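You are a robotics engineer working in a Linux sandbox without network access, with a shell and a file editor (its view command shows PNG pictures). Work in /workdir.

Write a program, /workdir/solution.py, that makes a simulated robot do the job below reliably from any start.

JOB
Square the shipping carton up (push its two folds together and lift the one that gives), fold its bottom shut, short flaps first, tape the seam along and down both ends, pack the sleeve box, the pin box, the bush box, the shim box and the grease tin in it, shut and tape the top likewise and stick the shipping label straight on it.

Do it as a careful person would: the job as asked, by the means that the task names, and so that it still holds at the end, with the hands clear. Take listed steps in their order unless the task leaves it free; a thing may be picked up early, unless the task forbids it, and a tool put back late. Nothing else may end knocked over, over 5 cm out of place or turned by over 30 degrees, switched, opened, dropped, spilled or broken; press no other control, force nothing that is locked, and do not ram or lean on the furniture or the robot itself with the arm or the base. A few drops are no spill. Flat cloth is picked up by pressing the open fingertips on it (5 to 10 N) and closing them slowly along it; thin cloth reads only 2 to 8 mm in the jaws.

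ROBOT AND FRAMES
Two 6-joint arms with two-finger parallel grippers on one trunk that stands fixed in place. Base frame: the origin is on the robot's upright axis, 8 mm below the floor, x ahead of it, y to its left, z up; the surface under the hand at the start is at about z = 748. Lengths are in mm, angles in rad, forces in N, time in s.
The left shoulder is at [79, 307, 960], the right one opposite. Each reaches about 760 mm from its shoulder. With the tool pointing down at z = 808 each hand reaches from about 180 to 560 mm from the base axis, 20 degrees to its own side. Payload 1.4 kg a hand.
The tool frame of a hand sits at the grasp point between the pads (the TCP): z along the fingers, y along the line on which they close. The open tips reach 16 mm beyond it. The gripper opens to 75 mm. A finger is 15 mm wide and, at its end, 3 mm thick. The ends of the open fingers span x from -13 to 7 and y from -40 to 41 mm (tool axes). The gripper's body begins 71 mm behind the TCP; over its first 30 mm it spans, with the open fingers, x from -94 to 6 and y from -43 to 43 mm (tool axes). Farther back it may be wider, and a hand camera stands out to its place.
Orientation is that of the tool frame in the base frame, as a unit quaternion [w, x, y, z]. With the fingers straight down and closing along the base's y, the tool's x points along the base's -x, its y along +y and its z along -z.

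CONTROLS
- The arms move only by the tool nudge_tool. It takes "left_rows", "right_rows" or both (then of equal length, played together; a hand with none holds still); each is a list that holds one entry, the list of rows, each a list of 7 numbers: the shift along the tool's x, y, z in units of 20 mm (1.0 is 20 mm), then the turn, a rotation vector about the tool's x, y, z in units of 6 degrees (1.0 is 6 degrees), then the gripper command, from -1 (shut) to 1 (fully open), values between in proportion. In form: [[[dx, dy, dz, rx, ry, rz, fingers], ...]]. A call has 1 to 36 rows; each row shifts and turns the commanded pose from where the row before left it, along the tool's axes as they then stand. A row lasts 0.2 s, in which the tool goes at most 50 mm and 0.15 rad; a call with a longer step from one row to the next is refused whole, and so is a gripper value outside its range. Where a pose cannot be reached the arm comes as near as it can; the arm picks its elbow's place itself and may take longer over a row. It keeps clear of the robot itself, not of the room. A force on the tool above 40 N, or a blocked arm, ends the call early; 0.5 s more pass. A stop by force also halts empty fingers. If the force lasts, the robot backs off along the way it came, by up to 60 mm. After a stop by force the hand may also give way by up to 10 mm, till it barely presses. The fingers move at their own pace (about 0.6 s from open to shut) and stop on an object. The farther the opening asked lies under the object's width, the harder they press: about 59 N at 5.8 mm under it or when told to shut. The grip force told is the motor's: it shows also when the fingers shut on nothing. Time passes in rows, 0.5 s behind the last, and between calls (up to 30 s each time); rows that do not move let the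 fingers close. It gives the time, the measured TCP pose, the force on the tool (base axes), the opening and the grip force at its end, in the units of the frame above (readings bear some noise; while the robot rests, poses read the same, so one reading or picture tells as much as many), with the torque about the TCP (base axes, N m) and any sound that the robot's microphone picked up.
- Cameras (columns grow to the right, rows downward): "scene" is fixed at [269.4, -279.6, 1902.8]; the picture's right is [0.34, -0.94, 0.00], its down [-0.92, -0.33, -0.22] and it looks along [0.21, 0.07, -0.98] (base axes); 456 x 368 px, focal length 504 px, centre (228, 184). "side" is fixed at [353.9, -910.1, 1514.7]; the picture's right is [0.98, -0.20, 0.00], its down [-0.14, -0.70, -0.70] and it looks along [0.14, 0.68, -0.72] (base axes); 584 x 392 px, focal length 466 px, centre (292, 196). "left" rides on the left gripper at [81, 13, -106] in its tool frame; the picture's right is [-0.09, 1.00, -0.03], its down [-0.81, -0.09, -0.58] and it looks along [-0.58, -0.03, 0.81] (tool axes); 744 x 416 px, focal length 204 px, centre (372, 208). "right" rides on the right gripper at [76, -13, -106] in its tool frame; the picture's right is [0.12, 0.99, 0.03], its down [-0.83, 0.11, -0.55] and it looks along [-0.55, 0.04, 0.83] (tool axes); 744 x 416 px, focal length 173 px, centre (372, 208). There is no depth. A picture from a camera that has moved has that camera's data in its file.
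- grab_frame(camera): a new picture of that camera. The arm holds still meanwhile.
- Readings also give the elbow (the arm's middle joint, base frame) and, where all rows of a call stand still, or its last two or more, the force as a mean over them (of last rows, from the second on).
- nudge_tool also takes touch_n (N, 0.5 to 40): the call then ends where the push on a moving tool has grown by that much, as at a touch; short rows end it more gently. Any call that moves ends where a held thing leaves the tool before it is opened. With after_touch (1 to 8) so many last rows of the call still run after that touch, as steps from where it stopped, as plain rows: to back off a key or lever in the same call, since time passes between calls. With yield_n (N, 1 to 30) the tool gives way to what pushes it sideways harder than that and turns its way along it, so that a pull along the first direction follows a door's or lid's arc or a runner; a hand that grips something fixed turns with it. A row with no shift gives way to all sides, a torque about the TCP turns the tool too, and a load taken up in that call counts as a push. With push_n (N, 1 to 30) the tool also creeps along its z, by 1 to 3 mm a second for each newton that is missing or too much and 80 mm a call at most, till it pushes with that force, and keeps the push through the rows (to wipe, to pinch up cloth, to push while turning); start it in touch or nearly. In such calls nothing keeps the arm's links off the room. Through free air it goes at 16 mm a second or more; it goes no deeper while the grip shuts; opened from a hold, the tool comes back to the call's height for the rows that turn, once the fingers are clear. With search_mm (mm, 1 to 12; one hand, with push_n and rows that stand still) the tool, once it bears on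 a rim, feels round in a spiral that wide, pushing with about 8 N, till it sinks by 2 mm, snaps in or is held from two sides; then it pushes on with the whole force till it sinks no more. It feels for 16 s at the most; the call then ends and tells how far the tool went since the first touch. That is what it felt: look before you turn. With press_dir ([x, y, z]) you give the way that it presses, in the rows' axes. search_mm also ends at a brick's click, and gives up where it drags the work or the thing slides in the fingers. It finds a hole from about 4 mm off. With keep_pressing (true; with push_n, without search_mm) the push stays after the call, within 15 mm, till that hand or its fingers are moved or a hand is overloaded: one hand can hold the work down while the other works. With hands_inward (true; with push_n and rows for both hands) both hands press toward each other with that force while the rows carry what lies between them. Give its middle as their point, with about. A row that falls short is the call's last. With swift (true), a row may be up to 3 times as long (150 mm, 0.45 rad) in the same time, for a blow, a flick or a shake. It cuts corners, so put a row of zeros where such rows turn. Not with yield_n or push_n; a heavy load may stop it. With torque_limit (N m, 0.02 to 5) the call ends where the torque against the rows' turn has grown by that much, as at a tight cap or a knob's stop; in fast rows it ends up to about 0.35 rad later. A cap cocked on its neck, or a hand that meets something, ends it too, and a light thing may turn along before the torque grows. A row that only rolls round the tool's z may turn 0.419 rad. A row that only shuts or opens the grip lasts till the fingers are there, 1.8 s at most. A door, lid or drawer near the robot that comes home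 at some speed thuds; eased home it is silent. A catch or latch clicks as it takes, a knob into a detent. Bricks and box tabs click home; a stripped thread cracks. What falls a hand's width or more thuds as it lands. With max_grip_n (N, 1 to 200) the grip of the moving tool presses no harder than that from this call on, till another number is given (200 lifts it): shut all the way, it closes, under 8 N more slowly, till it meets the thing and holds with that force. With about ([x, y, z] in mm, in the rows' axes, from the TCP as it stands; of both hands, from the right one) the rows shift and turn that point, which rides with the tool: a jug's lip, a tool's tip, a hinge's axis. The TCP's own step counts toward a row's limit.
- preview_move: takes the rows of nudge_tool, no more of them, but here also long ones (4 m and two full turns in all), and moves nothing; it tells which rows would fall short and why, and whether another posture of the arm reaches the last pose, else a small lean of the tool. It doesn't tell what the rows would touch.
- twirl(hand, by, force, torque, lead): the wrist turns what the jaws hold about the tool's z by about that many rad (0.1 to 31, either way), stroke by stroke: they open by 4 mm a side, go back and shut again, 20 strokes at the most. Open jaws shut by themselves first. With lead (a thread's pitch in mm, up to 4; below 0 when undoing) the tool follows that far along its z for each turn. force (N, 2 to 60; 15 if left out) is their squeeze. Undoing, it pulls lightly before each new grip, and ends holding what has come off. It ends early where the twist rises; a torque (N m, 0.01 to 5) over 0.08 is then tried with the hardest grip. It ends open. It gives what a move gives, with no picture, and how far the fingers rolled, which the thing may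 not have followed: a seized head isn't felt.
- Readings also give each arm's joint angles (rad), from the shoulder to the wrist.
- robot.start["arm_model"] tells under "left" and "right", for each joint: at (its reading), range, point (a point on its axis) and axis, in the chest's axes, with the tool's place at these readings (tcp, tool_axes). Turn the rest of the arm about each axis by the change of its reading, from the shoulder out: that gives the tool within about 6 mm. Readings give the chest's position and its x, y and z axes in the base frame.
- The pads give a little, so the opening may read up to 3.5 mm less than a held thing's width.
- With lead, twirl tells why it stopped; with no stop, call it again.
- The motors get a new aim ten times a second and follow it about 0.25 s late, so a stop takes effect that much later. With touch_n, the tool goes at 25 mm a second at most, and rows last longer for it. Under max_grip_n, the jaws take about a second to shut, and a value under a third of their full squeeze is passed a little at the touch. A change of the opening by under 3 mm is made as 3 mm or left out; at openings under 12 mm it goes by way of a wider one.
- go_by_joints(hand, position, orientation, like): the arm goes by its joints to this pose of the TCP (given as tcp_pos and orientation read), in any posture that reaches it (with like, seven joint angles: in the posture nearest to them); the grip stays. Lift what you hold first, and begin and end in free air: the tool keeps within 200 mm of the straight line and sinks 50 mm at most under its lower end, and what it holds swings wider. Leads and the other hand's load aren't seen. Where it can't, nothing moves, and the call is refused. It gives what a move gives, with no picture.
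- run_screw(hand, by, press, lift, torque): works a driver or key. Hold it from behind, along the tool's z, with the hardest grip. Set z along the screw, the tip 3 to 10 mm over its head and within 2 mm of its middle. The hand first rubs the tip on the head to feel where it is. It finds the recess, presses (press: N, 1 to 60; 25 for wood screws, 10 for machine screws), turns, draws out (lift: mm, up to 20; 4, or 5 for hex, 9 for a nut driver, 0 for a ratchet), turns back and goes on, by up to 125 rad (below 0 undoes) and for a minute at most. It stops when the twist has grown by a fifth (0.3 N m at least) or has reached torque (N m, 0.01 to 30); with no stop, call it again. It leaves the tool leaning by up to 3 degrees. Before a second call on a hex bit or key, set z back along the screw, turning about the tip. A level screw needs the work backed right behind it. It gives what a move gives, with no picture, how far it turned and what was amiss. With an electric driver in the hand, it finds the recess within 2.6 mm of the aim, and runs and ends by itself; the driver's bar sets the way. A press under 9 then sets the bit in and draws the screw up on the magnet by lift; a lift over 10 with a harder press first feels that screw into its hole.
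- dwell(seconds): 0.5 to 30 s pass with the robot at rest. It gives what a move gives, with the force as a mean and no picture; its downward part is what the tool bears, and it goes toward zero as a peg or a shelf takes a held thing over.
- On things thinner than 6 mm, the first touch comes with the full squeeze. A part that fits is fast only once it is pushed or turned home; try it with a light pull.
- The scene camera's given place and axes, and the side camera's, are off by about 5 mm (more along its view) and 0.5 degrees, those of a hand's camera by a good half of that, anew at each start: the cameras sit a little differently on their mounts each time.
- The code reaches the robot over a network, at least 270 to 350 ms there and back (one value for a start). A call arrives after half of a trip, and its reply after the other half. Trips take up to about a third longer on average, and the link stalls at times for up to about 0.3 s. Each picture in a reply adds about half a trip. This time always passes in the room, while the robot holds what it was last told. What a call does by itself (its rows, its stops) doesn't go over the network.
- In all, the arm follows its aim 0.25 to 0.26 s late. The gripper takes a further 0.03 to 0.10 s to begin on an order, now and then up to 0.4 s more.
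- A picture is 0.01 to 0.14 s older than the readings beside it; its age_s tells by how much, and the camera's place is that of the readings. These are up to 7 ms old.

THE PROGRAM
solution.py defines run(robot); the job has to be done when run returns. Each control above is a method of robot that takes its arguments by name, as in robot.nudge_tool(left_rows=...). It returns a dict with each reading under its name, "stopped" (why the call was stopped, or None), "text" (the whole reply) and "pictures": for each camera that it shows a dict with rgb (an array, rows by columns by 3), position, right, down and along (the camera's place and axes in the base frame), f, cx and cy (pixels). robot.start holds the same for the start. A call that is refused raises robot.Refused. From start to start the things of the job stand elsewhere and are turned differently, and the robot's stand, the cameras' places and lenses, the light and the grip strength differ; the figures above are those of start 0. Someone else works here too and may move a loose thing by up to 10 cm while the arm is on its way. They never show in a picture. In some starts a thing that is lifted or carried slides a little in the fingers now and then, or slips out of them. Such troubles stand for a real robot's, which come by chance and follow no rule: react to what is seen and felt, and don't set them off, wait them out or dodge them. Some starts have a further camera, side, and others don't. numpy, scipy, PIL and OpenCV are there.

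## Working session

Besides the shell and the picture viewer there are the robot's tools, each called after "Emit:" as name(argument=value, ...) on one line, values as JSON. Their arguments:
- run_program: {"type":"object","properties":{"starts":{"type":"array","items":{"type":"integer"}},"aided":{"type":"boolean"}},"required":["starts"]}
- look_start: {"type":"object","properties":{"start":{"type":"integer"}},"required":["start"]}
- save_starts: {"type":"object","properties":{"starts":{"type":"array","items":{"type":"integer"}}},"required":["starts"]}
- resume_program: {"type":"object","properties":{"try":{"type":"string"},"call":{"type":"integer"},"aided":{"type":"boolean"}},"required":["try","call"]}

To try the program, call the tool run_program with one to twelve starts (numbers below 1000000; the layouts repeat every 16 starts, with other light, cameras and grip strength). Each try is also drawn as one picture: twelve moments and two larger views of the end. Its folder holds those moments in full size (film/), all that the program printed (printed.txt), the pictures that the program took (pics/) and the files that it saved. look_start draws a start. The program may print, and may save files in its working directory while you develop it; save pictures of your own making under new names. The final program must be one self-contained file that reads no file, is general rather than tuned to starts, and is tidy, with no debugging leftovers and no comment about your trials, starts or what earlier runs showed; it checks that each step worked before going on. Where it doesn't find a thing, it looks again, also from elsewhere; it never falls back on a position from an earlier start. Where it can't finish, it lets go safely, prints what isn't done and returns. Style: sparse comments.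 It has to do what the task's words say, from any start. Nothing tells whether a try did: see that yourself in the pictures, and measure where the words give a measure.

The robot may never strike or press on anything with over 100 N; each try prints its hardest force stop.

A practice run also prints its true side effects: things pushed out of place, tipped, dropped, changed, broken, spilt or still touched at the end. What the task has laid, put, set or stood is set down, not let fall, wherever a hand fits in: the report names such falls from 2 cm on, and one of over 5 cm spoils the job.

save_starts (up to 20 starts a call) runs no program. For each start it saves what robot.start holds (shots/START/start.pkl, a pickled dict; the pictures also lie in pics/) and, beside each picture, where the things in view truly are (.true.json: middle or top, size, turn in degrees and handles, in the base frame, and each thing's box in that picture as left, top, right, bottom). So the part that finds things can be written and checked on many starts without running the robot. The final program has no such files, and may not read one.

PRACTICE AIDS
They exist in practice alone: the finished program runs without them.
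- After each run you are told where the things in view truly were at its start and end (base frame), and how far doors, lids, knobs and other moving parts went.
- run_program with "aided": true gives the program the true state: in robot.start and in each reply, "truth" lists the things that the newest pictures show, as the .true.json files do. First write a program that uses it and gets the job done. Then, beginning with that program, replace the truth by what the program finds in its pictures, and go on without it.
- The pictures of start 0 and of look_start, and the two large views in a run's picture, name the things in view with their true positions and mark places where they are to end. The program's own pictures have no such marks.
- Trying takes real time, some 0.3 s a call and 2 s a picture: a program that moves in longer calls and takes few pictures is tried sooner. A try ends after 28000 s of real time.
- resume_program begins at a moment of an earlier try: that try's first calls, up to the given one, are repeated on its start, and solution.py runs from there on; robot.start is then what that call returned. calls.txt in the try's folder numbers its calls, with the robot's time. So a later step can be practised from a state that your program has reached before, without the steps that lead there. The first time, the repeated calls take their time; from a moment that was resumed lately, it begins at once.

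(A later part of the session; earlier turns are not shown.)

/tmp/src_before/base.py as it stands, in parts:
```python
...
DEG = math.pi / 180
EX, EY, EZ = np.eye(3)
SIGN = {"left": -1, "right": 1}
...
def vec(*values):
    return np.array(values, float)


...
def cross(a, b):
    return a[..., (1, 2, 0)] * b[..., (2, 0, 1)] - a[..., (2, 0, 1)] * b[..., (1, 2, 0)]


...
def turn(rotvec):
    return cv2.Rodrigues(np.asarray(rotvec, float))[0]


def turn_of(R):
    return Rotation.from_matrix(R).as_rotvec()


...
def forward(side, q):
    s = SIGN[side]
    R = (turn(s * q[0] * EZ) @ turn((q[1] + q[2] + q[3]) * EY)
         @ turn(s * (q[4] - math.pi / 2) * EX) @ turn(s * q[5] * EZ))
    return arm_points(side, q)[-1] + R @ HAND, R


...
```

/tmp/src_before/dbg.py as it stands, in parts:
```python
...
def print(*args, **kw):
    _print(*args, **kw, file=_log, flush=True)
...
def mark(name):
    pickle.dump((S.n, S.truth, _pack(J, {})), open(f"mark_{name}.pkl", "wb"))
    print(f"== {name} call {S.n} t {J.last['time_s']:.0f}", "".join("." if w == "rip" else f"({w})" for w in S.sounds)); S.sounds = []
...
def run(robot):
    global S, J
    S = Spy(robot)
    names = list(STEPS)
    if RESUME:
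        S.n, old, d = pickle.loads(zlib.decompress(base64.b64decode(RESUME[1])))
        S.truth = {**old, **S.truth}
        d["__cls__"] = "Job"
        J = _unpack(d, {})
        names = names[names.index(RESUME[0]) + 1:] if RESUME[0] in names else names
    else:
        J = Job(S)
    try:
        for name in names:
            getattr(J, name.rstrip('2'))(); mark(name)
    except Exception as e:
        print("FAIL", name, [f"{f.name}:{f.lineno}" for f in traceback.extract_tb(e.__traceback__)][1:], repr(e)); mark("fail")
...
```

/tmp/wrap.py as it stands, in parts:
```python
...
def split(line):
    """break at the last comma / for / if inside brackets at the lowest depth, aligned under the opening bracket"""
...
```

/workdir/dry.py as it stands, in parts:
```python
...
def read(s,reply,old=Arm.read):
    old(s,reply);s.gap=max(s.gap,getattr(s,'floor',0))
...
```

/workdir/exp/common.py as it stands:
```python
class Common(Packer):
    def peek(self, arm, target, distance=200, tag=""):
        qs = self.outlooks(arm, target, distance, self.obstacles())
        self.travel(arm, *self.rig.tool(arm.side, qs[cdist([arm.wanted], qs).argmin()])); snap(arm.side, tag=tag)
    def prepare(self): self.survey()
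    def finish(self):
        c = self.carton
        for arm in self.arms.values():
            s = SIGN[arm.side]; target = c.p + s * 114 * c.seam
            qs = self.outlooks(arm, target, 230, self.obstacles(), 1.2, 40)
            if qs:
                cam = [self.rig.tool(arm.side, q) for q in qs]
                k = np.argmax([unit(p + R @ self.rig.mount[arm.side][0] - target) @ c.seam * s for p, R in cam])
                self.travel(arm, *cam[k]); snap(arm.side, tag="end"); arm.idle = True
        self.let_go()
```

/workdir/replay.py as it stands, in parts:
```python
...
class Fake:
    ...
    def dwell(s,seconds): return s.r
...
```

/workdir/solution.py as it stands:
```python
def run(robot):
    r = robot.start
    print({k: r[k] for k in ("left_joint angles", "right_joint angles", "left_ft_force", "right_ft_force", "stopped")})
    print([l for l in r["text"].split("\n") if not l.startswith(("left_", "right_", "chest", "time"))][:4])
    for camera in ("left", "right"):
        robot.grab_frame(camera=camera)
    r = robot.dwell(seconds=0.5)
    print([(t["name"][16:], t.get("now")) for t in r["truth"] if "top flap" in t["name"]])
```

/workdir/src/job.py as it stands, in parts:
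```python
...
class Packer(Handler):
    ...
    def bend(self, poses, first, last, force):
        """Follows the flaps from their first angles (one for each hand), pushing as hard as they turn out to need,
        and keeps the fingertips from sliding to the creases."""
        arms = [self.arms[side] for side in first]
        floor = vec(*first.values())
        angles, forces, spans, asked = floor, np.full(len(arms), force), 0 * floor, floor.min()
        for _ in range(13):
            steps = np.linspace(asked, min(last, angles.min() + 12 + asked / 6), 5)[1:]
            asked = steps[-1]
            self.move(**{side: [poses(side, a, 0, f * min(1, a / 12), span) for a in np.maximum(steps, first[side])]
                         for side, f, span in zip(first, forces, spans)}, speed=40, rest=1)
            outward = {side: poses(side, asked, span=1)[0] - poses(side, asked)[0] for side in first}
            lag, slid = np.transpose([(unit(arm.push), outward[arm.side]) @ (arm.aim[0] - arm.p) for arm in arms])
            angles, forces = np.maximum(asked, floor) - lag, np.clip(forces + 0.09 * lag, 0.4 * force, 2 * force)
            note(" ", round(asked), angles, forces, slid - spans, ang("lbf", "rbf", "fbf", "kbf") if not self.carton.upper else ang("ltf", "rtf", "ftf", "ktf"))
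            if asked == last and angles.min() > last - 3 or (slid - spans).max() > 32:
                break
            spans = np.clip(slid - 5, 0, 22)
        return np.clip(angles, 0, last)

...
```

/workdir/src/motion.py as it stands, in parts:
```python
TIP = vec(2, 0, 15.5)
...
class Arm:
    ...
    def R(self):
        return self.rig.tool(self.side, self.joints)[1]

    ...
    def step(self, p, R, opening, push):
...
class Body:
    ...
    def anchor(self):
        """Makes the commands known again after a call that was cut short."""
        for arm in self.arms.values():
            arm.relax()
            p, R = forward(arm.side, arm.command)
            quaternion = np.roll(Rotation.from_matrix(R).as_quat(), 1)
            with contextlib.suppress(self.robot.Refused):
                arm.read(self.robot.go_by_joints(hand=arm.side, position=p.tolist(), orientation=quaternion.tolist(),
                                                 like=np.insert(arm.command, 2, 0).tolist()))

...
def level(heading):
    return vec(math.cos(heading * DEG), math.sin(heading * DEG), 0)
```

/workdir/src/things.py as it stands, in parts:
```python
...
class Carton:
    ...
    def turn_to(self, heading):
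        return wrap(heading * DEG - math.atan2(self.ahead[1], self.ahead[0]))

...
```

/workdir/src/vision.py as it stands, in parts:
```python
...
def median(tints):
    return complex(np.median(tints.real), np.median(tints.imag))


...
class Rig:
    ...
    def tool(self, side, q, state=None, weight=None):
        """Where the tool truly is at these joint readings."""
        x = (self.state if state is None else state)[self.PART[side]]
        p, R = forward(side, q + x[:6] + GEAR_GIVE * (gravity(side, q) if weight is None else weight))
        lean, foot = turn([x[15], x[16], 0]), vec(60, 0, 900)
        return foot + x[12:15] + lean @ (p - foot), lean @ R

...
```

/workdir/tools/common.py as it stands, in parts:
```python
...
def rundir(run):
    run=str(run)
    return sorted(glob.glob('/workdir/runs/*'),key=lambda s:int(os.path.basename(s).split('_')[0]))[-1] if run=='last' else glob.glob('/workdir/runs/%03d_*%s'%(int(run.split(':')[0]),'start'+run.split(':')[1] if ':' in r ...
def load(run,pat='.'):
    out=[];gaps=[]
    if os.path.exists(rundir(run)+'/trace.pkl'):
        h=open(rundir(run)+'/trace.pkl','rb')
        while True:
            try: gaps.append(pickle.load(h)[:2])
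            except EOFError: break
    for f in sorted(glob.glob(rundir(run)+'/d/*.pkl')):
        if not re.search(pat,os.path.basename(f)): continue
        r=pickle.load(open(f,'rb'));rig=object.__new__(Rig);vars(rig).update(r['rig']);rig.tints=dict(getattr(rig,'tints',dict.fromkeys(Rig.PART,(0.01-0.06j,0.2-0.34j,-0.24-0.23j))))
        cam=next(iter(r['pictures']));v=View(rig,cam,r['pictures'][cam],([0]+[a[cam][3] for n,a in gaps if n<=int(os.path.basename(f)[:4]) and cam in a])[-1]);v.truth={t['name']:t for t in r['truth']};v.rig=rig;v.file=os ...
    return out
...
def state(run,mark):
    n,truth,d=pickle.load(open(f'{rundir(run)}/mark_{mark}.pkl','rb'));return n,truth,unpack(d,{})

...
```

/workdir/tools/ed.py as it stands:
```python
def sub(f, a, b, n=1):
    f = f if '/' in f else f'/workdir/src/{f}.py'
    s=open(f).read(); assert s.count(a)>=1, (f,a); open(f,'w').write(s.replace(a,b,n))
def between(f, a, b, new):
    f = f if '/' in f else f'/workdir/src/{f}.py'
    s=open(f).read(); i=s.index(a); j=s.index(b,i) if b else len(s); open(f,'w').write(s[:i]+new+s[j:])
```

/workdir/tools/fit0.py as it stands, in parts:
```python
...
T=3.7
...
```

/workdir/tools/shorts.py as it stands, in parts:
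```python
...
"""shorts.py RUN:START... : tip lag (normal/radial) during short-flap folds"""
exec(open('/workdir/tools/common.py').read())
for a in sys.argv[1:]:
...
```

View /workdir/v/m.png

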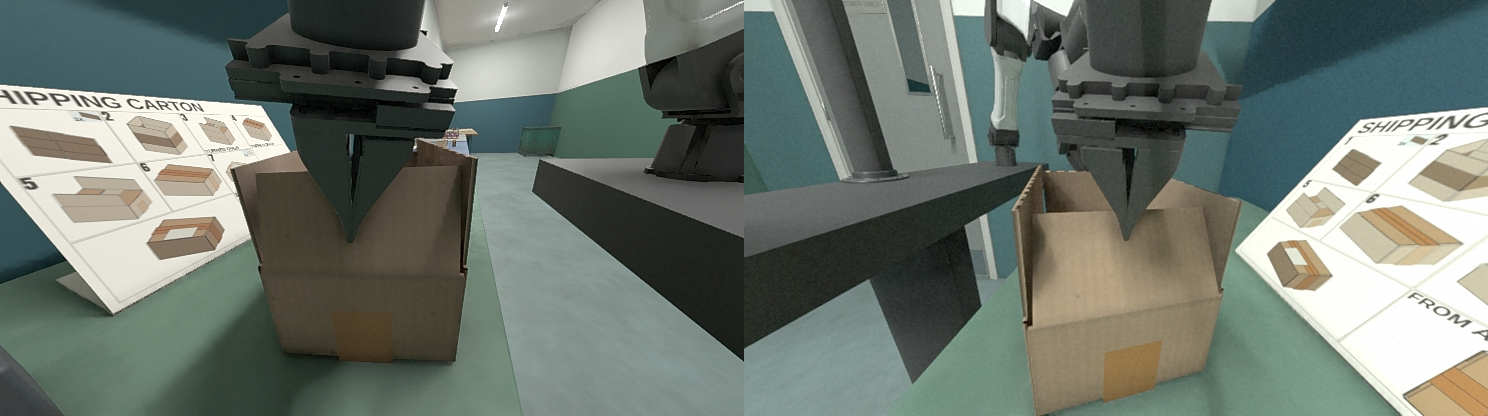

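```bash
cd /workdir && cat > exp/r1.py <<'E'
class Job(Common):
    def again(self):
        for arm in self.arms.values():
            arm.read(self.robot.dwell(seconds=0.5))
        self.anchor()
        self.carton.p[:2], self.carton.opening = (414.2, -177.2), 92.2 * DEG
        self.carton.R = turn(self.carton.turn_to(15.7) * EZ) @ self.carton.R
        self.carton.flaps[1] = vec(-0.4, -4.3, 0.2, -1.5) * DEG
        self.gun.p[:2], self.gun.R = (394.4, -573.7), turn(31.7 * DEG * EZ)
        self.old = OLD
    def arrange(self, plan, low, high, *a, **k):
        style = super().arrange(plan, low, high, *a, **k)
        return vec(0, 12.7, 32, 86.4, 12.3, 27.3, 60) if len(low) == 7 and high[0] == 0 else style
    def bend(self, poses, first, last, force):
        old, self.old = self.old, False
        return super().bend(poses, first, last, 3.79 if old else force)
OLD = True
STEPS = "pack again shut2".split()
E
./build.py exp/r1.py 107:210 pack; sed -i 's/spans = np.clip(slid - 5, 0, 22)/spans = np.clip(slid - 5, 0, 22) * (force != 3.79)/' solution.py; grep -n "^LIMITS" -A1 src/base.py
```

```text
resume try 107_start210 call 519
20:LIMITS = np.array([[-2.583, 3.019], [-1.535, 2.059], [0.035, 3.054],
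21-                   [-1.535, 1.535], [0.035, 3.106], [-2.059, 2.059]])
```

Emit:
resume_program(try="105_start210", call=517, aided=true)

```text
start 210: the program ran to its end; ended at 1310 s after 53 calls; force stops 0; side effects: none; picture: runs/112_start210/film.png
truly, at the start (base frame, mm): shipping carton middle [452.0, -118.0, 738.0], turned -111.0 degrees; sleeve box middle [364.0, 115.0, 750.0], turned -141.0 degrees; shipping carton inside top [413.0, -103.0, 815.0], turned -111.0 degrees; pin box middle [502.0, 46.0, 750.0], turned 117.0 degrees; bush box middle [391.0, 256.0, 752.0], turned -5.0 degrees; shim box middle [544.0, 218.0, 749.0], turned 162.0 degrees; grease tin middle [460.0, 213.0, 752.0], turned -175.0 degrees; shipping label middle [599.0, 92.0, 811.0], turned -94.0 degrees; shipping carton back bottom flap middle [317.0, -226.0, 747.0], turned to 0.0 degrees (shut 90.0, open 0.0); shipping carton front bottom flap middle [372.0, -87.0, 738.0], turned to 0.0 degrees (shut 90.0, open 0.0); shipping carton left bottom flap middle [388.0, -55.0, 744.0], turned to 0.0 degrees (shut 90.0, open 0.0); shipping carton right bottom flap middle [308.0, -260.0, 740.0], turned to -0.0 degrees (shut 90.0, open 0.0); shipping carton back wall middle [397.0, -258.0, 747.0], turned to 178.0 degrees (shut 90.0, open 0.0); shipping carton left wall middle [465.0, -85.0, 744.0], turned to 2.0 degrees (shut 90.0, open 0.0); shipping carton right wall middle [384.0, -291.0, 740.0], turned to 2.0 degrees (shut 90.0, open 0.0); shipping carton back top flap middle [478.0, -289.0, 747.0], turned to 0.0 degrees (shut 90.0, open 0.0)
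truly, at the end (base frame, mm): shipping carton middle [494.0, -160.0, 786.0], turned -73.0 degrees; bush box middle [404.0, -123.0, 786.0], turned -71.0 degrees; grease tin middle [421.0, -188.0, 786.0], turned 39.0 degrees; shipping label middle [599.0, 92.0, 811.0], turned -94.0 degrees; shipping carton back top flap middle [375.0, -194.0, 858.0], turned to 51.3 degrees (shut 90.0, open 0.0); shipping carton right top flap middle [442.0, -252.0, 832.0], turned to 87.3 degrees (shut 90.0, open 0.0); shipping carton right wall middle [452.0, -289.0, 786.0], turned to 90.3 degrees (shut 90.0, open 0.0); shipping carton back wall middle [347.0, -203.0, 786.0], turned to 89.7 degrees (shut 90.0, open 0.0); shipping carton front top flap middle [466.0, -168.0, 859.0], turned to 50.3 degrees (shut 90.0, open 0.0); shipping carton left top flap middle [399.0, -111.0, 832.0], turned to 87.3 degrees (shut 90.0, open 0.0); shipping carton left wall middle [388.0, -74.0, 786.0], turned to 90.3 degrees (shut 90.0, open 0.0); shipping carton back bottom flap middle [383.0, -192.0, 738.0], turned to 90.0 degrees (shut 90.0, open 0.0); shipping carton front bottom flap middle [458.0, -171.0, 738.0], turned to 90.0 degrees (shut 90.0, open 0.0); shipping carton left bottom flap middle [399.0, -111.0, 742.0], turned to 89.7 degrees (shut 90.0, open 0.0); label feeder middle [625.0, 90.0, 774.0], turned -94.0 degrees; red tape gun middle [395.0, -577.0, 765.0], turned 31.0 degrees
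truly, parts that move: shipping carton back bottom flap turns from 90 (shut) to 0 (open) degrees: 0 at the start, 0 to 90.1 on the way, 90 at the end; shipping carton front bottom flap turns from 90 (shut) to 0 (open) degrees: 0 at the start, 0 to 90.1 on the way, 90 at the end; shipping carton left bottom flap turns from 90 (shut) to 0 (open) degrees: 0 at the start, 0 to 89.8 on the way, 89.7 at the end; shipping carton right bottom flap turns from 90 (shut) to 0 (open) degrees: -0 at the start, -0 to 89.8 on the way, 89.7 at the end; shipping carton back wall turns from 90 (shut) to 0 (open) degrees: 178 at the start, 87.8 to 178 on the way, 89.7 at the end; shipping carton left wall turns from 90 (shut) to 0 (open) degrees: 2 at the start, 2 to 92.2 on the way, 90.3 at the end; shipping carton right wall turns from 90 (shut) to 0 (open) degrees: 2 at the start, 2 to 92.2 on the way, 90.3 at the end; shipping carton back top flap turns from 90 (shut) to 0 (open) degrees: 0 at the start, 0 to 90.1 on the way, 51.3 at the end
```

```bash
cd /workdir && sed 's/ tilt 90//' runs/112_*/log.txt | cut -c1-150
```

```text
== again call 523 t 1175 
fold the flaps [ 0.  -2.  32.  98.4  9.5 25.8 63.2] 0.95 
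  12 [12.4 14. ] [3.8 3.6] [1.  0.7] ltf=13.5 rtf=14.4 ftf=-0.5 ktf=1.3 in 
  26 [21.8 27.1] [4.2 3.5] [7.8 1.7] ltf=22.0 rtf=26.8 ftf=-0.5 ktf=1.3 in 
  38 [36.3 39.3] [4.3 3.4] [8.2 1.7] ltf=35.2 rtf=37.0 ftf=-0.5 ktf=1.3 in 
  55 [57.  54.1] [4.1 3.5] [9.4 2.7] ltf=53.7 rtf=50.6 ftf=-0.5 ktf=1.2 in 
  75 [79.5 75.5] [3.7 3.5] [10.2  3.1] ltf=76.6 rtf=71.3 ftf=-0.5 ktf=1.2 in 
  100 [109.3 102.9] [2.9 3.2] [3.6 4.5] ltf=107.8 rtf=101.3 ftf=-0.5 ktf=1.2 in 
  102 [108.8 105.2] [2.3 2.9] [2.9 4.5] ltf=107.8 rtf=103.7 ftf=-0.5 ktf=1.2 in 
watch [ 415.3 -176.5  790.1] [1.1 0.7] 0.4 92.2 [ 1. 60.  0. 60.] [0.87, 0.83, 0.73, 0.78, 0.78] w=92.2 in 
fold the flaps [ 17.3  29.5  63.6  86.2  -1.8  34.3 -19.9] 0.78 
hold the short flaps down [-52.   -1.9 -15.4  -7. ] 0.37 0.37 0r ball[-65, -34, -81]@[377, -246, 841] | 0.37 1r ball[-65, 34, -81]@[442, -236, 899] | 
bar [-1.5 -1.3 -5.2] ltf=99.5 rtf=113.4 ftf=-0.5 ktf=1.2 in 
  12 [16.7] [4.8] [-4.4] ltf=100.7 rtf=114.6 ftf=12.6 ktf=1.2 in 
  31 [24.2] [5.4] [-2.3] ltf=100.8 rtf=114.7 ftf=19.9 ktf=1.2 in 
  38 [37.7] [5.4] [-6.7] ltf=100.9 rtf=114.8 ftf=33.1 ktf=1.2 in 
away ltf=81.7 rtf=88.2 ftf=33.4 ktf=1.2 in 
  12 [39.9  5. ] [5.  5.8] [-6.6  7.8] ltf=82.1 rtf=88.2 ftf=34.5 ktf=3.9 in 
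  19 [39.2  7.2] [4.9 6.9] [-7.6 11.4] ltf=82.3 rtf=88.1 ftf=34.7 ktf=6.0 in 
  22 [38.1 11.9] [4.9 7.8] [-5.8  7.5] ltf=82.9 rtf=87.5 ftf=34.5 ktf=10.8 in 
  28 [38.1 20.4] [4.9 8.5] [-5.6  3.5] ltf=83.9 rtf=86.6 ftf=34.6 ktf=19.5 in 
  37 [39.1 49.6] [4.8 7.4] [-6.3 -5.3] ltf=86.9 rtf=86.2 ftf=34.9 ktf=45.8 in 
  57 [56.6 65.3] [4.9 6.6] [-7.7  1.5] ltf=88.2 rtf=87.9 ftf=52.4 ktf=65.0 in 
  78 [77.2 86.1] [5.  5.9] [-4.2  3.3] ltf=89.4 rtf=89.3 ftf=73.8 ktf=84.2 in 
  90 [88.5 93.2] [5.1 5.6] [-2.8  3.4] ltf=89.8 rtf=89.8 ftf=85.8 ktf=90.1 in 
watch [ 416.8 -179.   790.1] [ 1.5 -2.6] 0.7 90.6 [50. 88. 51. 88.] [0.85, 0.83, 0.45, 0.53, 0.79] w=90.3 in 
== shut2 call 572 t 1309 
```

```bash
cd /workdir && cat > tools/drift.py <<'E'
exec(open('/workdir/tools/common.py').read())
for a in sys.argv[1:]:
    d=rundir(a);f=open(d+'/trace.pkl','rb');T=[]
    while True:
        try: T.append(pickle.load(f))
        except EOFError: break
    for s in SIGN:
        out=[]
        for lo in range(0,700,100):
            E=[]
            for n,arms,tr in T:
                q,w,push,gap=arms[s]
                if lo<=n<lo+100 and not push.any() and (not E or np.abs(w-lastw).max()>0.05):
                    (p,R),(p0,R0)=forward(s,q),forward(s,w);E.append(np.r_[p-p0,1000*turn_of(R@R0.T)]);lastw=w
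            if len(E)>3: out.append(str(np.median(E,0).round().astype(int).tolist()).replace(' ',''))
        print(a,s[0],*out)
E
OMP_NUM_THREADS=1 python3 tools/drift.py 107:210 107:213 104:104 104:5007; grep -c . runs/107_start210/text.txt; cat tx
```

```text
107:210 l [-2,1,-2,4,3,-5] [-1,0,-2,3,4,0] [-2,0,-2,5,3,0] [-2,0,-1,2,2,-2] [-3,-1,-1,0,0,-1] [-2,0,-1,3,1,-3] [-2,1,-2,2,5,-1]
107:210 r [-1,-1,-1,-4,4,-6] [-1,-1,-1,0,10,-7] [0,0,0,5,3,-5] [-1,0,0,-2,12,-5] [0,-1,-1,-5,16,-6] [0,1,0,2,9,-6] [-2,2,1,1,12,-7]
107:213 l [-2,1,-1,5,5,-2] [-1,0,-1,5,5,0] [-2,-1,-1,3,12,2] [-3,0,-1,3,8,1] [0,0,0,1,5,5] [1,0,-1,1,4,4] [1,0,-2,3,6,3]
107:213 r [0,-1,-1,-4,2,-1] [-1,1,-1,-5,5,1] [0,2,0,-1,0,2] [-3,1,-3,-9,10,1] [-1,-1,-2,-5,4,1] [-1,-2,-1,-3,2,1] [0,-2,-1,2,1,-1]
104:104 l [-2,1,-2,2,5,-2] [-2,0,-3,7,3,-3] [-1,1,-2,2,3,3] [-1,1,-2,3,7,2] [-4,-1,-3,-1,8,-2] [-4,-1,-4,1,9,-2] [-3,-1,-4,0,6,0]
104:104 r [-1,1,-1,-1,4,4] [-1,0,-3,-4,8,-3] [-1,-1,-2,2,7,-1] [0,-1,-1,4,6,1] [-2,-2,-2,-3,9,-1] [-3,-2,-3,-3,12,1] [-3,-2,-3,1,10,2]
104:5007 l [-1,1,-2,1,7,-1] [-1,1,-1,2,4,0] [-1,1,-2,3,8,1] [0,1,-1,5,8,2] [0,1,-2,0,5,-3] [-2,1,-3,2,11,-3] [0,1,-2,2,6,4]
104:5007 r [-1,-1,-2,1,5,-2] [-1,-1,-2,-4,5,-3] [-1,0,-2,7,7,-5] [-1,0,-1,-5,9,-2] [-3,-2,-2,-6,13,-1] [-3,-3,-2,-8,11,-3] [-3,0,-1,-1,6,-3]
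602
#!/bin/bash
d=$(ls -d /workdir/runs/* | sort -t/ -k4 -n | tail -1); [ -n "$1" ] && d=$(ls -d /workdir/runs/$(printf %03d $1)_*); sed 's/LAG.*//; s/stops so far: [0-9]*//; s/[a-z]* joints allow[^]]*]//g; s/time_s: [0-9.]*//; s/|//g' $d/text.txt | grep '[a-z]' | cut -c1-200 | head -30
```

```bash
cd /workdir && cat > solution.py <<'E'
def run(robot):
    r = robot.start
    print({k: r[k] for k in ("left_joint angles", "right_joint angles", "left_ft_force", "left_finger_gap")})
E
```

```text
(no output)
```

Emit:
resume_program(try="105_start210", call=520)

```text
start 210: the program ran to its end; ended at 1187 s after 0 calls; force stops 0; side effects: none; picture: runs/113_start210/film.png
truly, at the start (base frame, mm): shipping carton middle [452.0, -118.0, 738.0], turned -111.0 degrees; sleeve box middle [364.0, 115.0, 750.0], turned -141.0 degrees; shipping carton inside top [413.0, -103.0, 815.0], turned -111.0 degrees; pin box middle [502.0, 46.0, 750.0], turned 117.0 degrees; bush box middle [391.0, 256.0, 752.0], turned -5.0 degrees; shim box middle [544.0, 218.0, 749.0], turned 162.0 degrees; grease tin middle [460.0, 213.0, 752.0], turned -175.0 degrees; shipping label middle [599.0, 92.0, 811.0], turned -94.0 degrees; shipping carton back bottom flap middle [317.0, -226.0, 747.0], turned to 0.0 degrees (shut 90.0, open 0.0); shipping carton front bottom flap middle [372.0, -87.0, 738.0], turned to 0.0 degrees (shut 90.0, open 0.0); shipping carton left bottom flap middle [388.0, -55.0, 744.0], turned to 0.0 degrees (shut 90.0, open 0.0); shipping carton right bottom flap middle [308.0, -260.0, 740.0], turned to -0.0 degrees (shut 90.0, open 0.0); shipping carton back wall middle [397.0, -258.0, 747.0], turned to 178.0 degrees (shut 90.0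, open 0.0); shipping carton left wall middle [465.0, -85.0, 744.0], turned to 2.0 degrees (shut 90.0, open 0.0); shipping carton right wall middle [384.0, -291.0, 740.0], turned to 2.0 degrees (shut 90.0, open 0.0); shipping carton back top flap middle [478.0, -289.0, 747.0], turned to 0.0 degrees (shut 90.0, open 0.0)
truly, at the end (base frame, mm): shipping carton middle [492.0, -162.0, 786.0], turned -74.0 degrees; sleeve box middle [405.0, -138.0, 757.0], turned -74.0 degrees; pin box middle [430.0, -226.0, 757.0], turned -73.0 degrees; bush box middle [401.0, -122.0, 786.0], turned -74.0 degrees; shim box middle [435.0, -243.0, 783.0], turned -74.0 degrees; grease tin middle [418.0, -187.0, 787.0], turned 43.0 degrees; shipping label middle [599.0, 92.0, 811.0], turned -94.0 degrees; shipping carton left top flap middle [387.0, -71.0, 868.0], turned to -1.5 degrees (shut 90.0, open 0.0); shipping carton right top flap middle [448.0, -289.0, 868.0], turned to -1.3 degrees (shut 90.0, open 0.0); shipping carton left wall middle [387.0, -72.0, 786.0], turned to 92.2 degrees (shut 90.0, open 0.0); shipping carton right wall middle [448.0, -288.0, 786.0], turned to 92.2 degrees (shut 90.0, open 0.0); shipping carton back top flap middle [344.0, -198.0, 872.0], turned to 1.3 degrees (shut 90.0, open 0.0); shipping carton front top flap middle [493.0, -162.0, 872.0], turned to -0.5 degrees (shut 90.0, open 0.0); shipping carton left bottom flap middle [396.0, -110.0, 742.0], turned to 89.8 degrees (shut 90.0, open 0.0); shipping carton right bottom flap middle [439.0, -251.0, 742.0], turned to 89.8 degrees (shut 90.0, open 0.0); shipping carton back wall middle [343.0, -198.0, 786.0], turned to 87.8 degrees (shut 90.0, open 0.0)
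truly, parts that move: shipping carton back bottom flap turns from 90 (shut) to 0 (open) degrees: 0 at the start, 0 to 90.1 on the way, 90.1 at the end; shipping carton front bottom flap turns from 90 (shut) to 0 (open) degrees: 0 at the start, 0 to 90.1 on the way, 90.1 at the end; shipping carton left bottom flap turns from 90 (shut) to 0 (open) degrees: 0 at the start, 0 to 89.8 on the way, 89.8 at the end; shipping carton right bottom flap turns from 90 (shut) to 0 (open) degrees: -0 at the start, -0 to 89.8 on the way, 89.8 at the end; shipping carton back wall turns from 90 (shut) to 0 (open) degrees: 178 at the start, 87.8 to 178 on the way, 87.8 at the end; shipping carton left wall turns from 90 (shut) to 0 (open) degrees: 2 at the start, 2 to 92.2 on the way, 92.2 at the end; shipping carton right wall turns from 90 (shut) to 0 (open) degrees: 2 at the start, 2 to 92.2 on the way, 92.2 at the end; shipping carton back top flap turns from 90 (shut) to 0 (open) degrees: 0 at the start, 0 to 1.3 on the way, 1.3 at the end
{'left_joint angles': [0.815, 0.4, 0.0, 1.726, 0.384, 1.44, -0.243], 'right_joint angles': [-0.161, 0.494, 0.0, 1.511, 1.157, 1.014, -1.536], 'left_ft_force': [-4.2, 5.3, -0.8], 'left_finger_gap': 0.0}
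```

```bash
cd /workdir && cat > /tmp/a.py <<'E'
exec(open('/workdir/tools/common.py').read())
J=state('107:210','pack')[2];rig=J.rig;u=level(-74);F=np.c_[u,cross(EZ,u),EZ]
for q in ([0.815, 0.4, 1.726, 0.384, 1.44, -0.243],[0.822, 0.428,1.672, 0.41, 1.445, -0.236],[0.855, 0.564, 1.545, 0.487, 1.482, -0.208]):
    p,R=rig.tool('left',vec(*q));print((p+R@TIP-(387,-72,830))@F,R[:,2]@F*100,q)
f=open('runs/112_start210/trace.pkl','rb')
for _ in range(14):
    n,arms,tr=pickle.load(f);p,R=rig.tool('left',arms['left'][0])
    if n>=526: print(n,(p+R@TIP-(387,-72,830))@F,R[:,2]@F*100,np.round(arms['left'][0],3).tolist(),[v['now'] for k,v in tr.items() if k.endswith('left top flap')])
E
python3 /tmp/a.py; grep -vn "nudge_tool\|grab_frame\|dwell" runs/105_start210/calls.txt | head
```

```text
[-23.6   0.1  59.7] [ 53.2  18.5 -82.7] [0.815, 0.4, 1.726, 0.384, 1.44, -0.243]
[-14.7   1.4  62.9] [ 53.1  18.6 -82.7] [0.822, 0.428, 1.672, 0.41, 1.445, -0.236]
[-1.4 -3.2 34.7] [ 45.5  17.2 -87.4] [0.855, 0.564, 1.545, 0.487, 1.482, -0.208]
526 [-20.    2.9  64.3] [ 53.2  18.5 -82.6] [0.824, 0.405, 1.703, 0.401, 1.445, -0.346] [-1.5]
527 [-20.    2.8  64.3] [ 53.2  18.5 -82.6] [0.824, 0.405, 1.703, 0.401, 1.445, -0.344] [-1.5]
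528 [-14.    1.5  61.6] [ 52.9  18.3 -82.9] [0.833, 0.429, 1.677, 0.407, 1.449, -0.335] [-0.5]
529 [ 3.6  1.4 60.5] [ 53.   18.1 -82.8] [0.85, 0.487, 1.595, 0.428, 1.456, -0.321] [13.5]
530 [10.1  1.7 52.6] [ 50.7  18.1 -84.3] [0.86, 0.538, 1.538, 0.459, 1.471, -0.312] [22.0]
531 [21.6  0.1 46.9] [ 51.   17.9 -84.1] [0.873, 0.579, 1.497, 0.456, 1.475, -0.304] [35.2]
532 [34.2  0.1 33.8] [ 51.   18.  -84.1] [0.885, 0.637, 1.456, 0.438, 1.482, -0.295] [53.7]
533 [41.8 -0.3 16.5] [ 49.8  18.2 -84.8] [0.895, 0.693, 1.428, 0.421, 1.494, -0.283] [76.6]
```

```bash
cd /workdir && cat > /tmp/a.py <<'E'
exec(open('/workdir/tools/common.py').read())
for d in sorted(glob.glob('runs/10[0-7]_*/trace.pkl')+glob.glob('runs/09[789]_*/trace.pkl')):
    d=os.path.dirname(d)
    if not os.path.exists(d+'/mark_shut2.pkl') or not os.path.exists(d+'/mark_pack.pkl'): continue
    lo=pickle.load(open(d+'/mark_pack.pkl','rb'))[0]
    anch=[int(l.split()[0]) for l in open(d+'/calls.txt') if 'go_by' in l and int(l.split()[0])<lo]
    f=open(d+'/trace.pkl','rb');T=[]
    while True:
        try: T.append(pickle.load(f))
        except EOFError: break
    out=[]
    for s in SIGN:
        E=[]
        for n,arms,tr in T:
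            q,w,push,gap=arms[s]
            if lo-6<=n<lo+62 and not push.any() and (not E or np.abs(w-lastw).max()>0.05):
                (p,R),(p0,R0)=forward(s,q),forward(s,w);E.append(np.r_[p-p0,1000*turn_of(R@R0.T)]);lastw=w
        out.append(str(np.median(E,0).round().astype(int).tolist()).replace(' ',''))
    print(d[5:],anch[-1:],*out)
E
OMP_NUM_THREADS=1 python3 /tmp/a.py | sort -t'[' -k2
```

```text
104_start104 [101] [-2,0,-4,6,5,-2] [-3,-2,-2,4,11,1]
099_start78 [103] [1,1,-1,6,8,0] [0,1,2,0,1,5]
107_start213 [428] [1,1,-1,4,4,1] [-1,-2,-1,-1,6,2]
100_start69 [442] [-1,0,-2,5,4,-2] [-1,-2,-1,-3,6,0]
099_start75 [476] [-1,0,-1,2,4,-3] [-2,-1,-2,-1,8,0]
100_start84 [518] [-2,1,-2,3,6,1] [-2,-1,-2,-3,7,-2]
099_start73 [555] [-1,0,-1,4,7,1] [-1,-2,-1,-1,6,1]
104_start97 [588] [-1,1,-1,1,1,0] [0,1,0,-1,6,4]
097_start46 [615] [-1,0,-2,1,4,-1] [-1,0,-1,-2,8,-2]
104_start5007 [83] [-1,1,-2,3,9,1] [-4,-2,0,-4,12,-4]
104_start5003 [92] [-3,1,-1,3,-1,3] [0,-1,-2,1,14,6]
104_start5001 [] [-1,1,-1,3,2,-2] [-2,1,-4,0,10,1]
101_start83 [] [-1,1,-3,0,5,-2] [-2,0,-3,-2,11,2]
098_start63 [] [-1,1,-3,2,4,1] [2,0,-2,-3,7,0]
102_start83 [] [-1,2,-3,4,10,-1] [-1,-2,-2,-5,8,7]
102_start90 [] [-1,2,-4,4,4,2] [-4,-4,2,2,5,8]
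100_start87 [] [-2,-1,-4,6,3,1] [-4,0,-2,0,8,5]
101_start94 [] [-2,-1,0,-1,4,0] [-2,-1,-3,-5,4,-1]
098_start61 [] [-2,1,-1,1,4,3] [-3,-1,-1,-3,11,-1]
100_start82 [] [-2,2,-2,5,8,-2] [0,0,-2,2,5,11]
102_start94 [] [-3,-3,-1,0,5,-2] [-4,-1,-1,-3,9,-3]
107_start210 [] [-3,0,-1,2,2,-1] [0,2,0,2,12,-6]
098_start56 [] [-3,0,-1,3,4,-3] [-3,0,-1,1,7,-3]
101_start92 [] [-3,0,-2,9,1,-1] [-4,1,-1,1,9,4]
098_start51 [] [-3,2,0,2,7,0] [-2,1,-2,-2,14,4]
100_start80 [] [-4,0,0,2,9,4] [-2,1,-2,-2,12,6]
104_start5011 [] [-4,1,-2,-1,6,0] [-5,-2,-2,4,10,8]
099_start65 [] [-4,2,-3,7,1,0] [-1,-2,-2,4,13,3]
101_start86 [] [1,0,-1,0,9,-2] [-3,1,-4,0,4,3]
102_start109 [] [1,3,-3,4,7,-5] [-2,-1,-1,-4,10,2]
```

```bash
cd /workdir && python3 - <<'E'
exec(open('/workdir/tools/ed.py').read())
sub('motion','"""Makes the commands known again after a call that was cut short."""','"""Makes the commands known again: they drift over many rows, and are lost where a call is cut short."""')
sub('main','''            step()
''','''            step()
            packer.anchor()
''')
sub('dbg',"getattr(J, name.rstrip('2'))(); mark(name)","getattr(J, name.rstrip('2'))(); J.anchor(); mark(name)")
E
sed -i 's/3.79 if old/2.59 if old/' exp/r1.py; ./build.py exp/r1.py 107:210 pack; sed -i 's/spans = np.clip(slid - 5, 0, 22)/spans = np.clip(slid - 5, 0, 22) * (force != 2.59)/' solution.py
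```

```text
resume try 107_start210 call 519
```

Emit:
resume_program(try="105_start210", call=517, aided=true)

```text
start 210: the program ran to its end; ended at 1325 s after 64 calls; force stops 0; side effects: none; picture: runs/114_start210/film.png
truly, at the start (base frame, mm): shipping carton middle [452.0, -118.0, 738.0], turned -111.0 degrees; sleeve box middle [364.0, 115.0, 750.0], turned -141.0 degrees; shipping carton inside top [413.0, -103.0, 815.0], turned -111.0 degrees; pin box middle [502.0, 46.0, 750.0], turned 117.0 degrees; bush box middle [391.0, 256.0, 752.0], turned -5.0 degrees; shim box middle [544.0, 218.0, 749.0], turned 162.0 degrees; grease tin middle [460.0, 213.0, 752.0], turned -175.0 degrees; shipping label middle [599.0, 92.0, 811.0], turned -94.0 degrees; shipping carton back bottom flap middle [317.0, -226.0, 747.0], turned to 0.0 degrees (shut 90.0, open 0.0); shipping carton front bottom flap middle [372.0, -87.0, 738.0], turned to 0.0 degrees (shut 90.0, open 0.0); shipping carton left bottom flap middle [388.0, -55.0, 744.0], turned to 0.0 degrees (shut 90.0, open 0.0); shipping carton right bottom flap middle [308.0, -260.0, 740.0], turned to -0.0 degrees (shut 90.0, open 0.0); shipping carton back wall middle [397.0, -258.0, 747.0], turned to 178.0 degrees (shut 90.0, open 0.0); shipping carton left wall middle [465.0, -85.0, 744.0], turned to 2.0 degrees (shut 90.0, open 0.0); shipping carton right wall middle [384.0, -291.0, 740.0], turned to 2.0 degrees (shut 90.0, open 0.0); shipping carton back top flap middle [478.0, -289.0, 747.0], turned to 0.0 degrees (shut 90.0, open 0.0)
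truly, at the end (base frame, mm): shipping carton middle [493.0, -161.0, 786.0], turned -74.0 degrees; bush box middle [403.0, -122.0, 786.0], turned -72.0 degrees; grease tin middle [419.0, -188.0, 786.0], turned 40.0 degrees; shipping label middle [599.0, 92.0, 811.0], turned -94.0 degrees; shipping carton back top flap middle [374.0, -193.0, 858.0], turned to 51.7 degrees (shut 90.0, open 0.0); shipping carton right top flap middle [440.0, -252.0, 832.0], turned to 87.7 degrees (shut 90.0, open 0.0); shipping carton right wall middle [450.0, -289.0, 786.0], turned to 90.7 degrees (shut 90.0, open 0.0); shipping carton front top flap middle [464.0, -169.0, 858.0], turned to 51.2 degrees (shut 90.0, open 0.0); shipping carton back wall middle [345.0, -201.0, 786.0], turned to 89.3 degrees (shut 90.0, open 0.0); shipping carton left top flap middle [398.0, -110.0, 832.0], turned to 87.7 degrees (shut 90.0, open 0.0); shipping carton left wall middle [388.0, -74.0, 786.0], turned to 90.7 degrees (shut 90.0, open 0.0); shipping carton back bottom flap middle [381.0, -191.0, 738.0], turned to 90.0 degrees (shut 90.0, open 0.0); shipping carton front bottom flap middle [456.0, -171.0, 738.0], turned to 90.0 degrees (shut 90.0, open 0.0); shipping carton left bottom flap middle [398.0, -110.0, 742.0], turned to 89.7 degrees (shut 90.0, open 0.0); label feeder middle [625.0, 90.0, 774.0], turned -94.0 degrees; red tape gun middle [395.0, -577.0, 765.0], turned 31.0 degrees
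truly, parts that move: shipping carton back bottom flap turns from 90 (shut) to 0 (open) degrees: 0 at the start, 0 to 90.1 on the way, 90 at the end; shipping carton front bottom flap turns from 90 (shut) to 0 (open) degrees: 0 at the start, 0 to 90.1 on the way, 90 at the end; shipping carton left bottom flap turns from 90 (shut) to 0 (open) degrees: 0 at the start, 0 to 89.8 on the way, 89.7 at the end; shipping carton right bottom flap turns from 90 (shut) to 0 (open) degrees: -0 at the start, -0 to 89.8 on the way, 89.7 at the end; shipping carton back wall turns from 90 (shut) to 0 (open) degrees: 178 at the start, 87.8 to 178 on the way, 89.3 at the end; shipping carton left wall turns from 90 (shut) to 0 (open) degrees: 2 at the start, 2 to 92.2 on the way, 90.7 at the end; shipping carton right wall turns from 90 (shut) to 0 (open) degrees: 2 at the start, 2 to 92.2 on the way, 90.7 at the end; shipping carton back top flap turns from 90 (shut) to 0 (open) degrees: 0 at the start, 0 to 90.2 on the way, 51.7 at the end
```

```bash
cd /workdir && sed 's/ tilt 90//;s/ in .*//' runs/114_*/log.txt | cut -c1-140
```

```text
== again call 525 t 1175 
fold the flaps [ 0.  -2.  32.  98.4  9.5 25.8 63.2] 0.95 
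  12 [ 8.9 11.8] [2.9 2.6] [4.2 0.7] ltf=10.1 rtf=12.2 ftf=-0.5 ktf=1.3
  23 [14.5 19.5] [3.6 2.9] [13.4  1.4] ltf=13.7 rtf=19.8 ftf=-0.5 ktf=1.3
  30 [20.7 27.3] [4.5 3.2] [21.4  1.1] ltf=16.0 rtf=27.1 ftf=-0.5 ktf=1.3
  38 [31.1 35.3] [5.1 3.4] [24.2  2. ] ltf=26.0 rtf=34.1 ftf=-0.5 ktf=1.3
  49 [49.1 49.6] [5.1 3.4] [23.5  2.2] ltf=45.0 rtf=46.4 ftf=-0.5 ktf=1.3
  69 [72.9 67.8] [4.8 3.5] [23.8  3. ] ltf=68.3 rtf=63.6 ftf=-0.5 ktf=1.2
  91 [104.   93.5] [3.7 3.3] [9.6 3.4] ltf=105.5 rtf=90.9 ftf=-0.5 ktf=1.2
  102 [109.4 105.1] [3.  3.1] [3.2 4.8] ltf=108.8 rtf=103.9 ftf=-0.5 ktf=1.2
watch [ 415.2 -176.4  790.1] [1.  0.8] 0.4 92.1 [ 1. 60.  1. 60.] [0.83, 0.78, 0.74, 0.76, 0.76] w=92.2
fold the flaps [ 17.3  29.5  63.6  86.2  -1.8  34.3 -19.9] 0.78 
hold the short flaps down [-52.   -1.9 -15.4  -7. ] 0.37 0.37 0r ball[-65, -34, -81]@[377, -246, 841] | 0.37 1r ball[-65, 34, -81]@[442, -23
bar [ 0.8 -9.  -7.9] ltf=99.9 rtf=115.7 ftf=-0.5 ktf=1.2
  12 [15.3] [4.9] [-2.5] ltf=100.1 rtf=115.7 ftf=11.5 ktf=1.2
  29 [24.5] [5.3] [-2.] ltf=100.1 rtf=115.7 ftf=21.1 ktf=1.2
  38 [42.6] [4.9] [-7.6] ltf=100.1 rtf=115.7 ftf=37.0 ktf=1.2
away ltf=82.9 rtf=88.3 ftf=37.9 ktf=1.2
  12 [45.4  6. ] [4.5 5.7] [-8.1  7.7] ltf=83.2 rtf=88.3 ftf=38.8 ktf=4.9
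  20 [44.2  9.7] [4.  6.7] [-8.2  9.3] ltf=83.6 rtf=88.1 ftf=39.0 ktf=9.2
  25 [43.4 16.7] [3.5 7.4] [-6.8  5.3] ltf=84.3 rtf=87.4 ftf=39.1 ktf=16.8
  33 [42.9 31.1] [3.  7.6] [-6.9  0.9] ltf=85.7 rtf=86.8 ftf=39.1 ktf=30.7
  49 [40.2 59.6] [3.8 6.6] [-4.  -3.6] ltf=88.0 rtf=87.0 ftf=39.4 ktf=57.6
  60 [58.5 68.9] [4.  5.8] [-7.1 -2.6] ltf=88.6 rtf=88.0 ftf=54.3 ktf=68.6
  81 [69.2 77.6] [5.  6.1] [1.2 4. ] ltf=89.0 rtf=88.5 ftf=63.4 ktf=75.2
  90 [83.9 93.2] [5.5 5.8] [0.7 6.4] ltf=89.9 rtf=89.9 ftf=79.5 ktf=90.2
  90 [89.3 93.2] [5.6 5.5] [-0.3  6.3] ltf=89.9 rtf=89.9 ftf=85.5 ktf=90.2
watch [ 415.1 -178.7  790.1] [-0.1 -2.2] 0.1 90.7 [51. 88. 51. 88.] [0.85, 0.81, 0.45, 0.48, 0.74] w=90.7
== shut2 call 583 t 1320 
```

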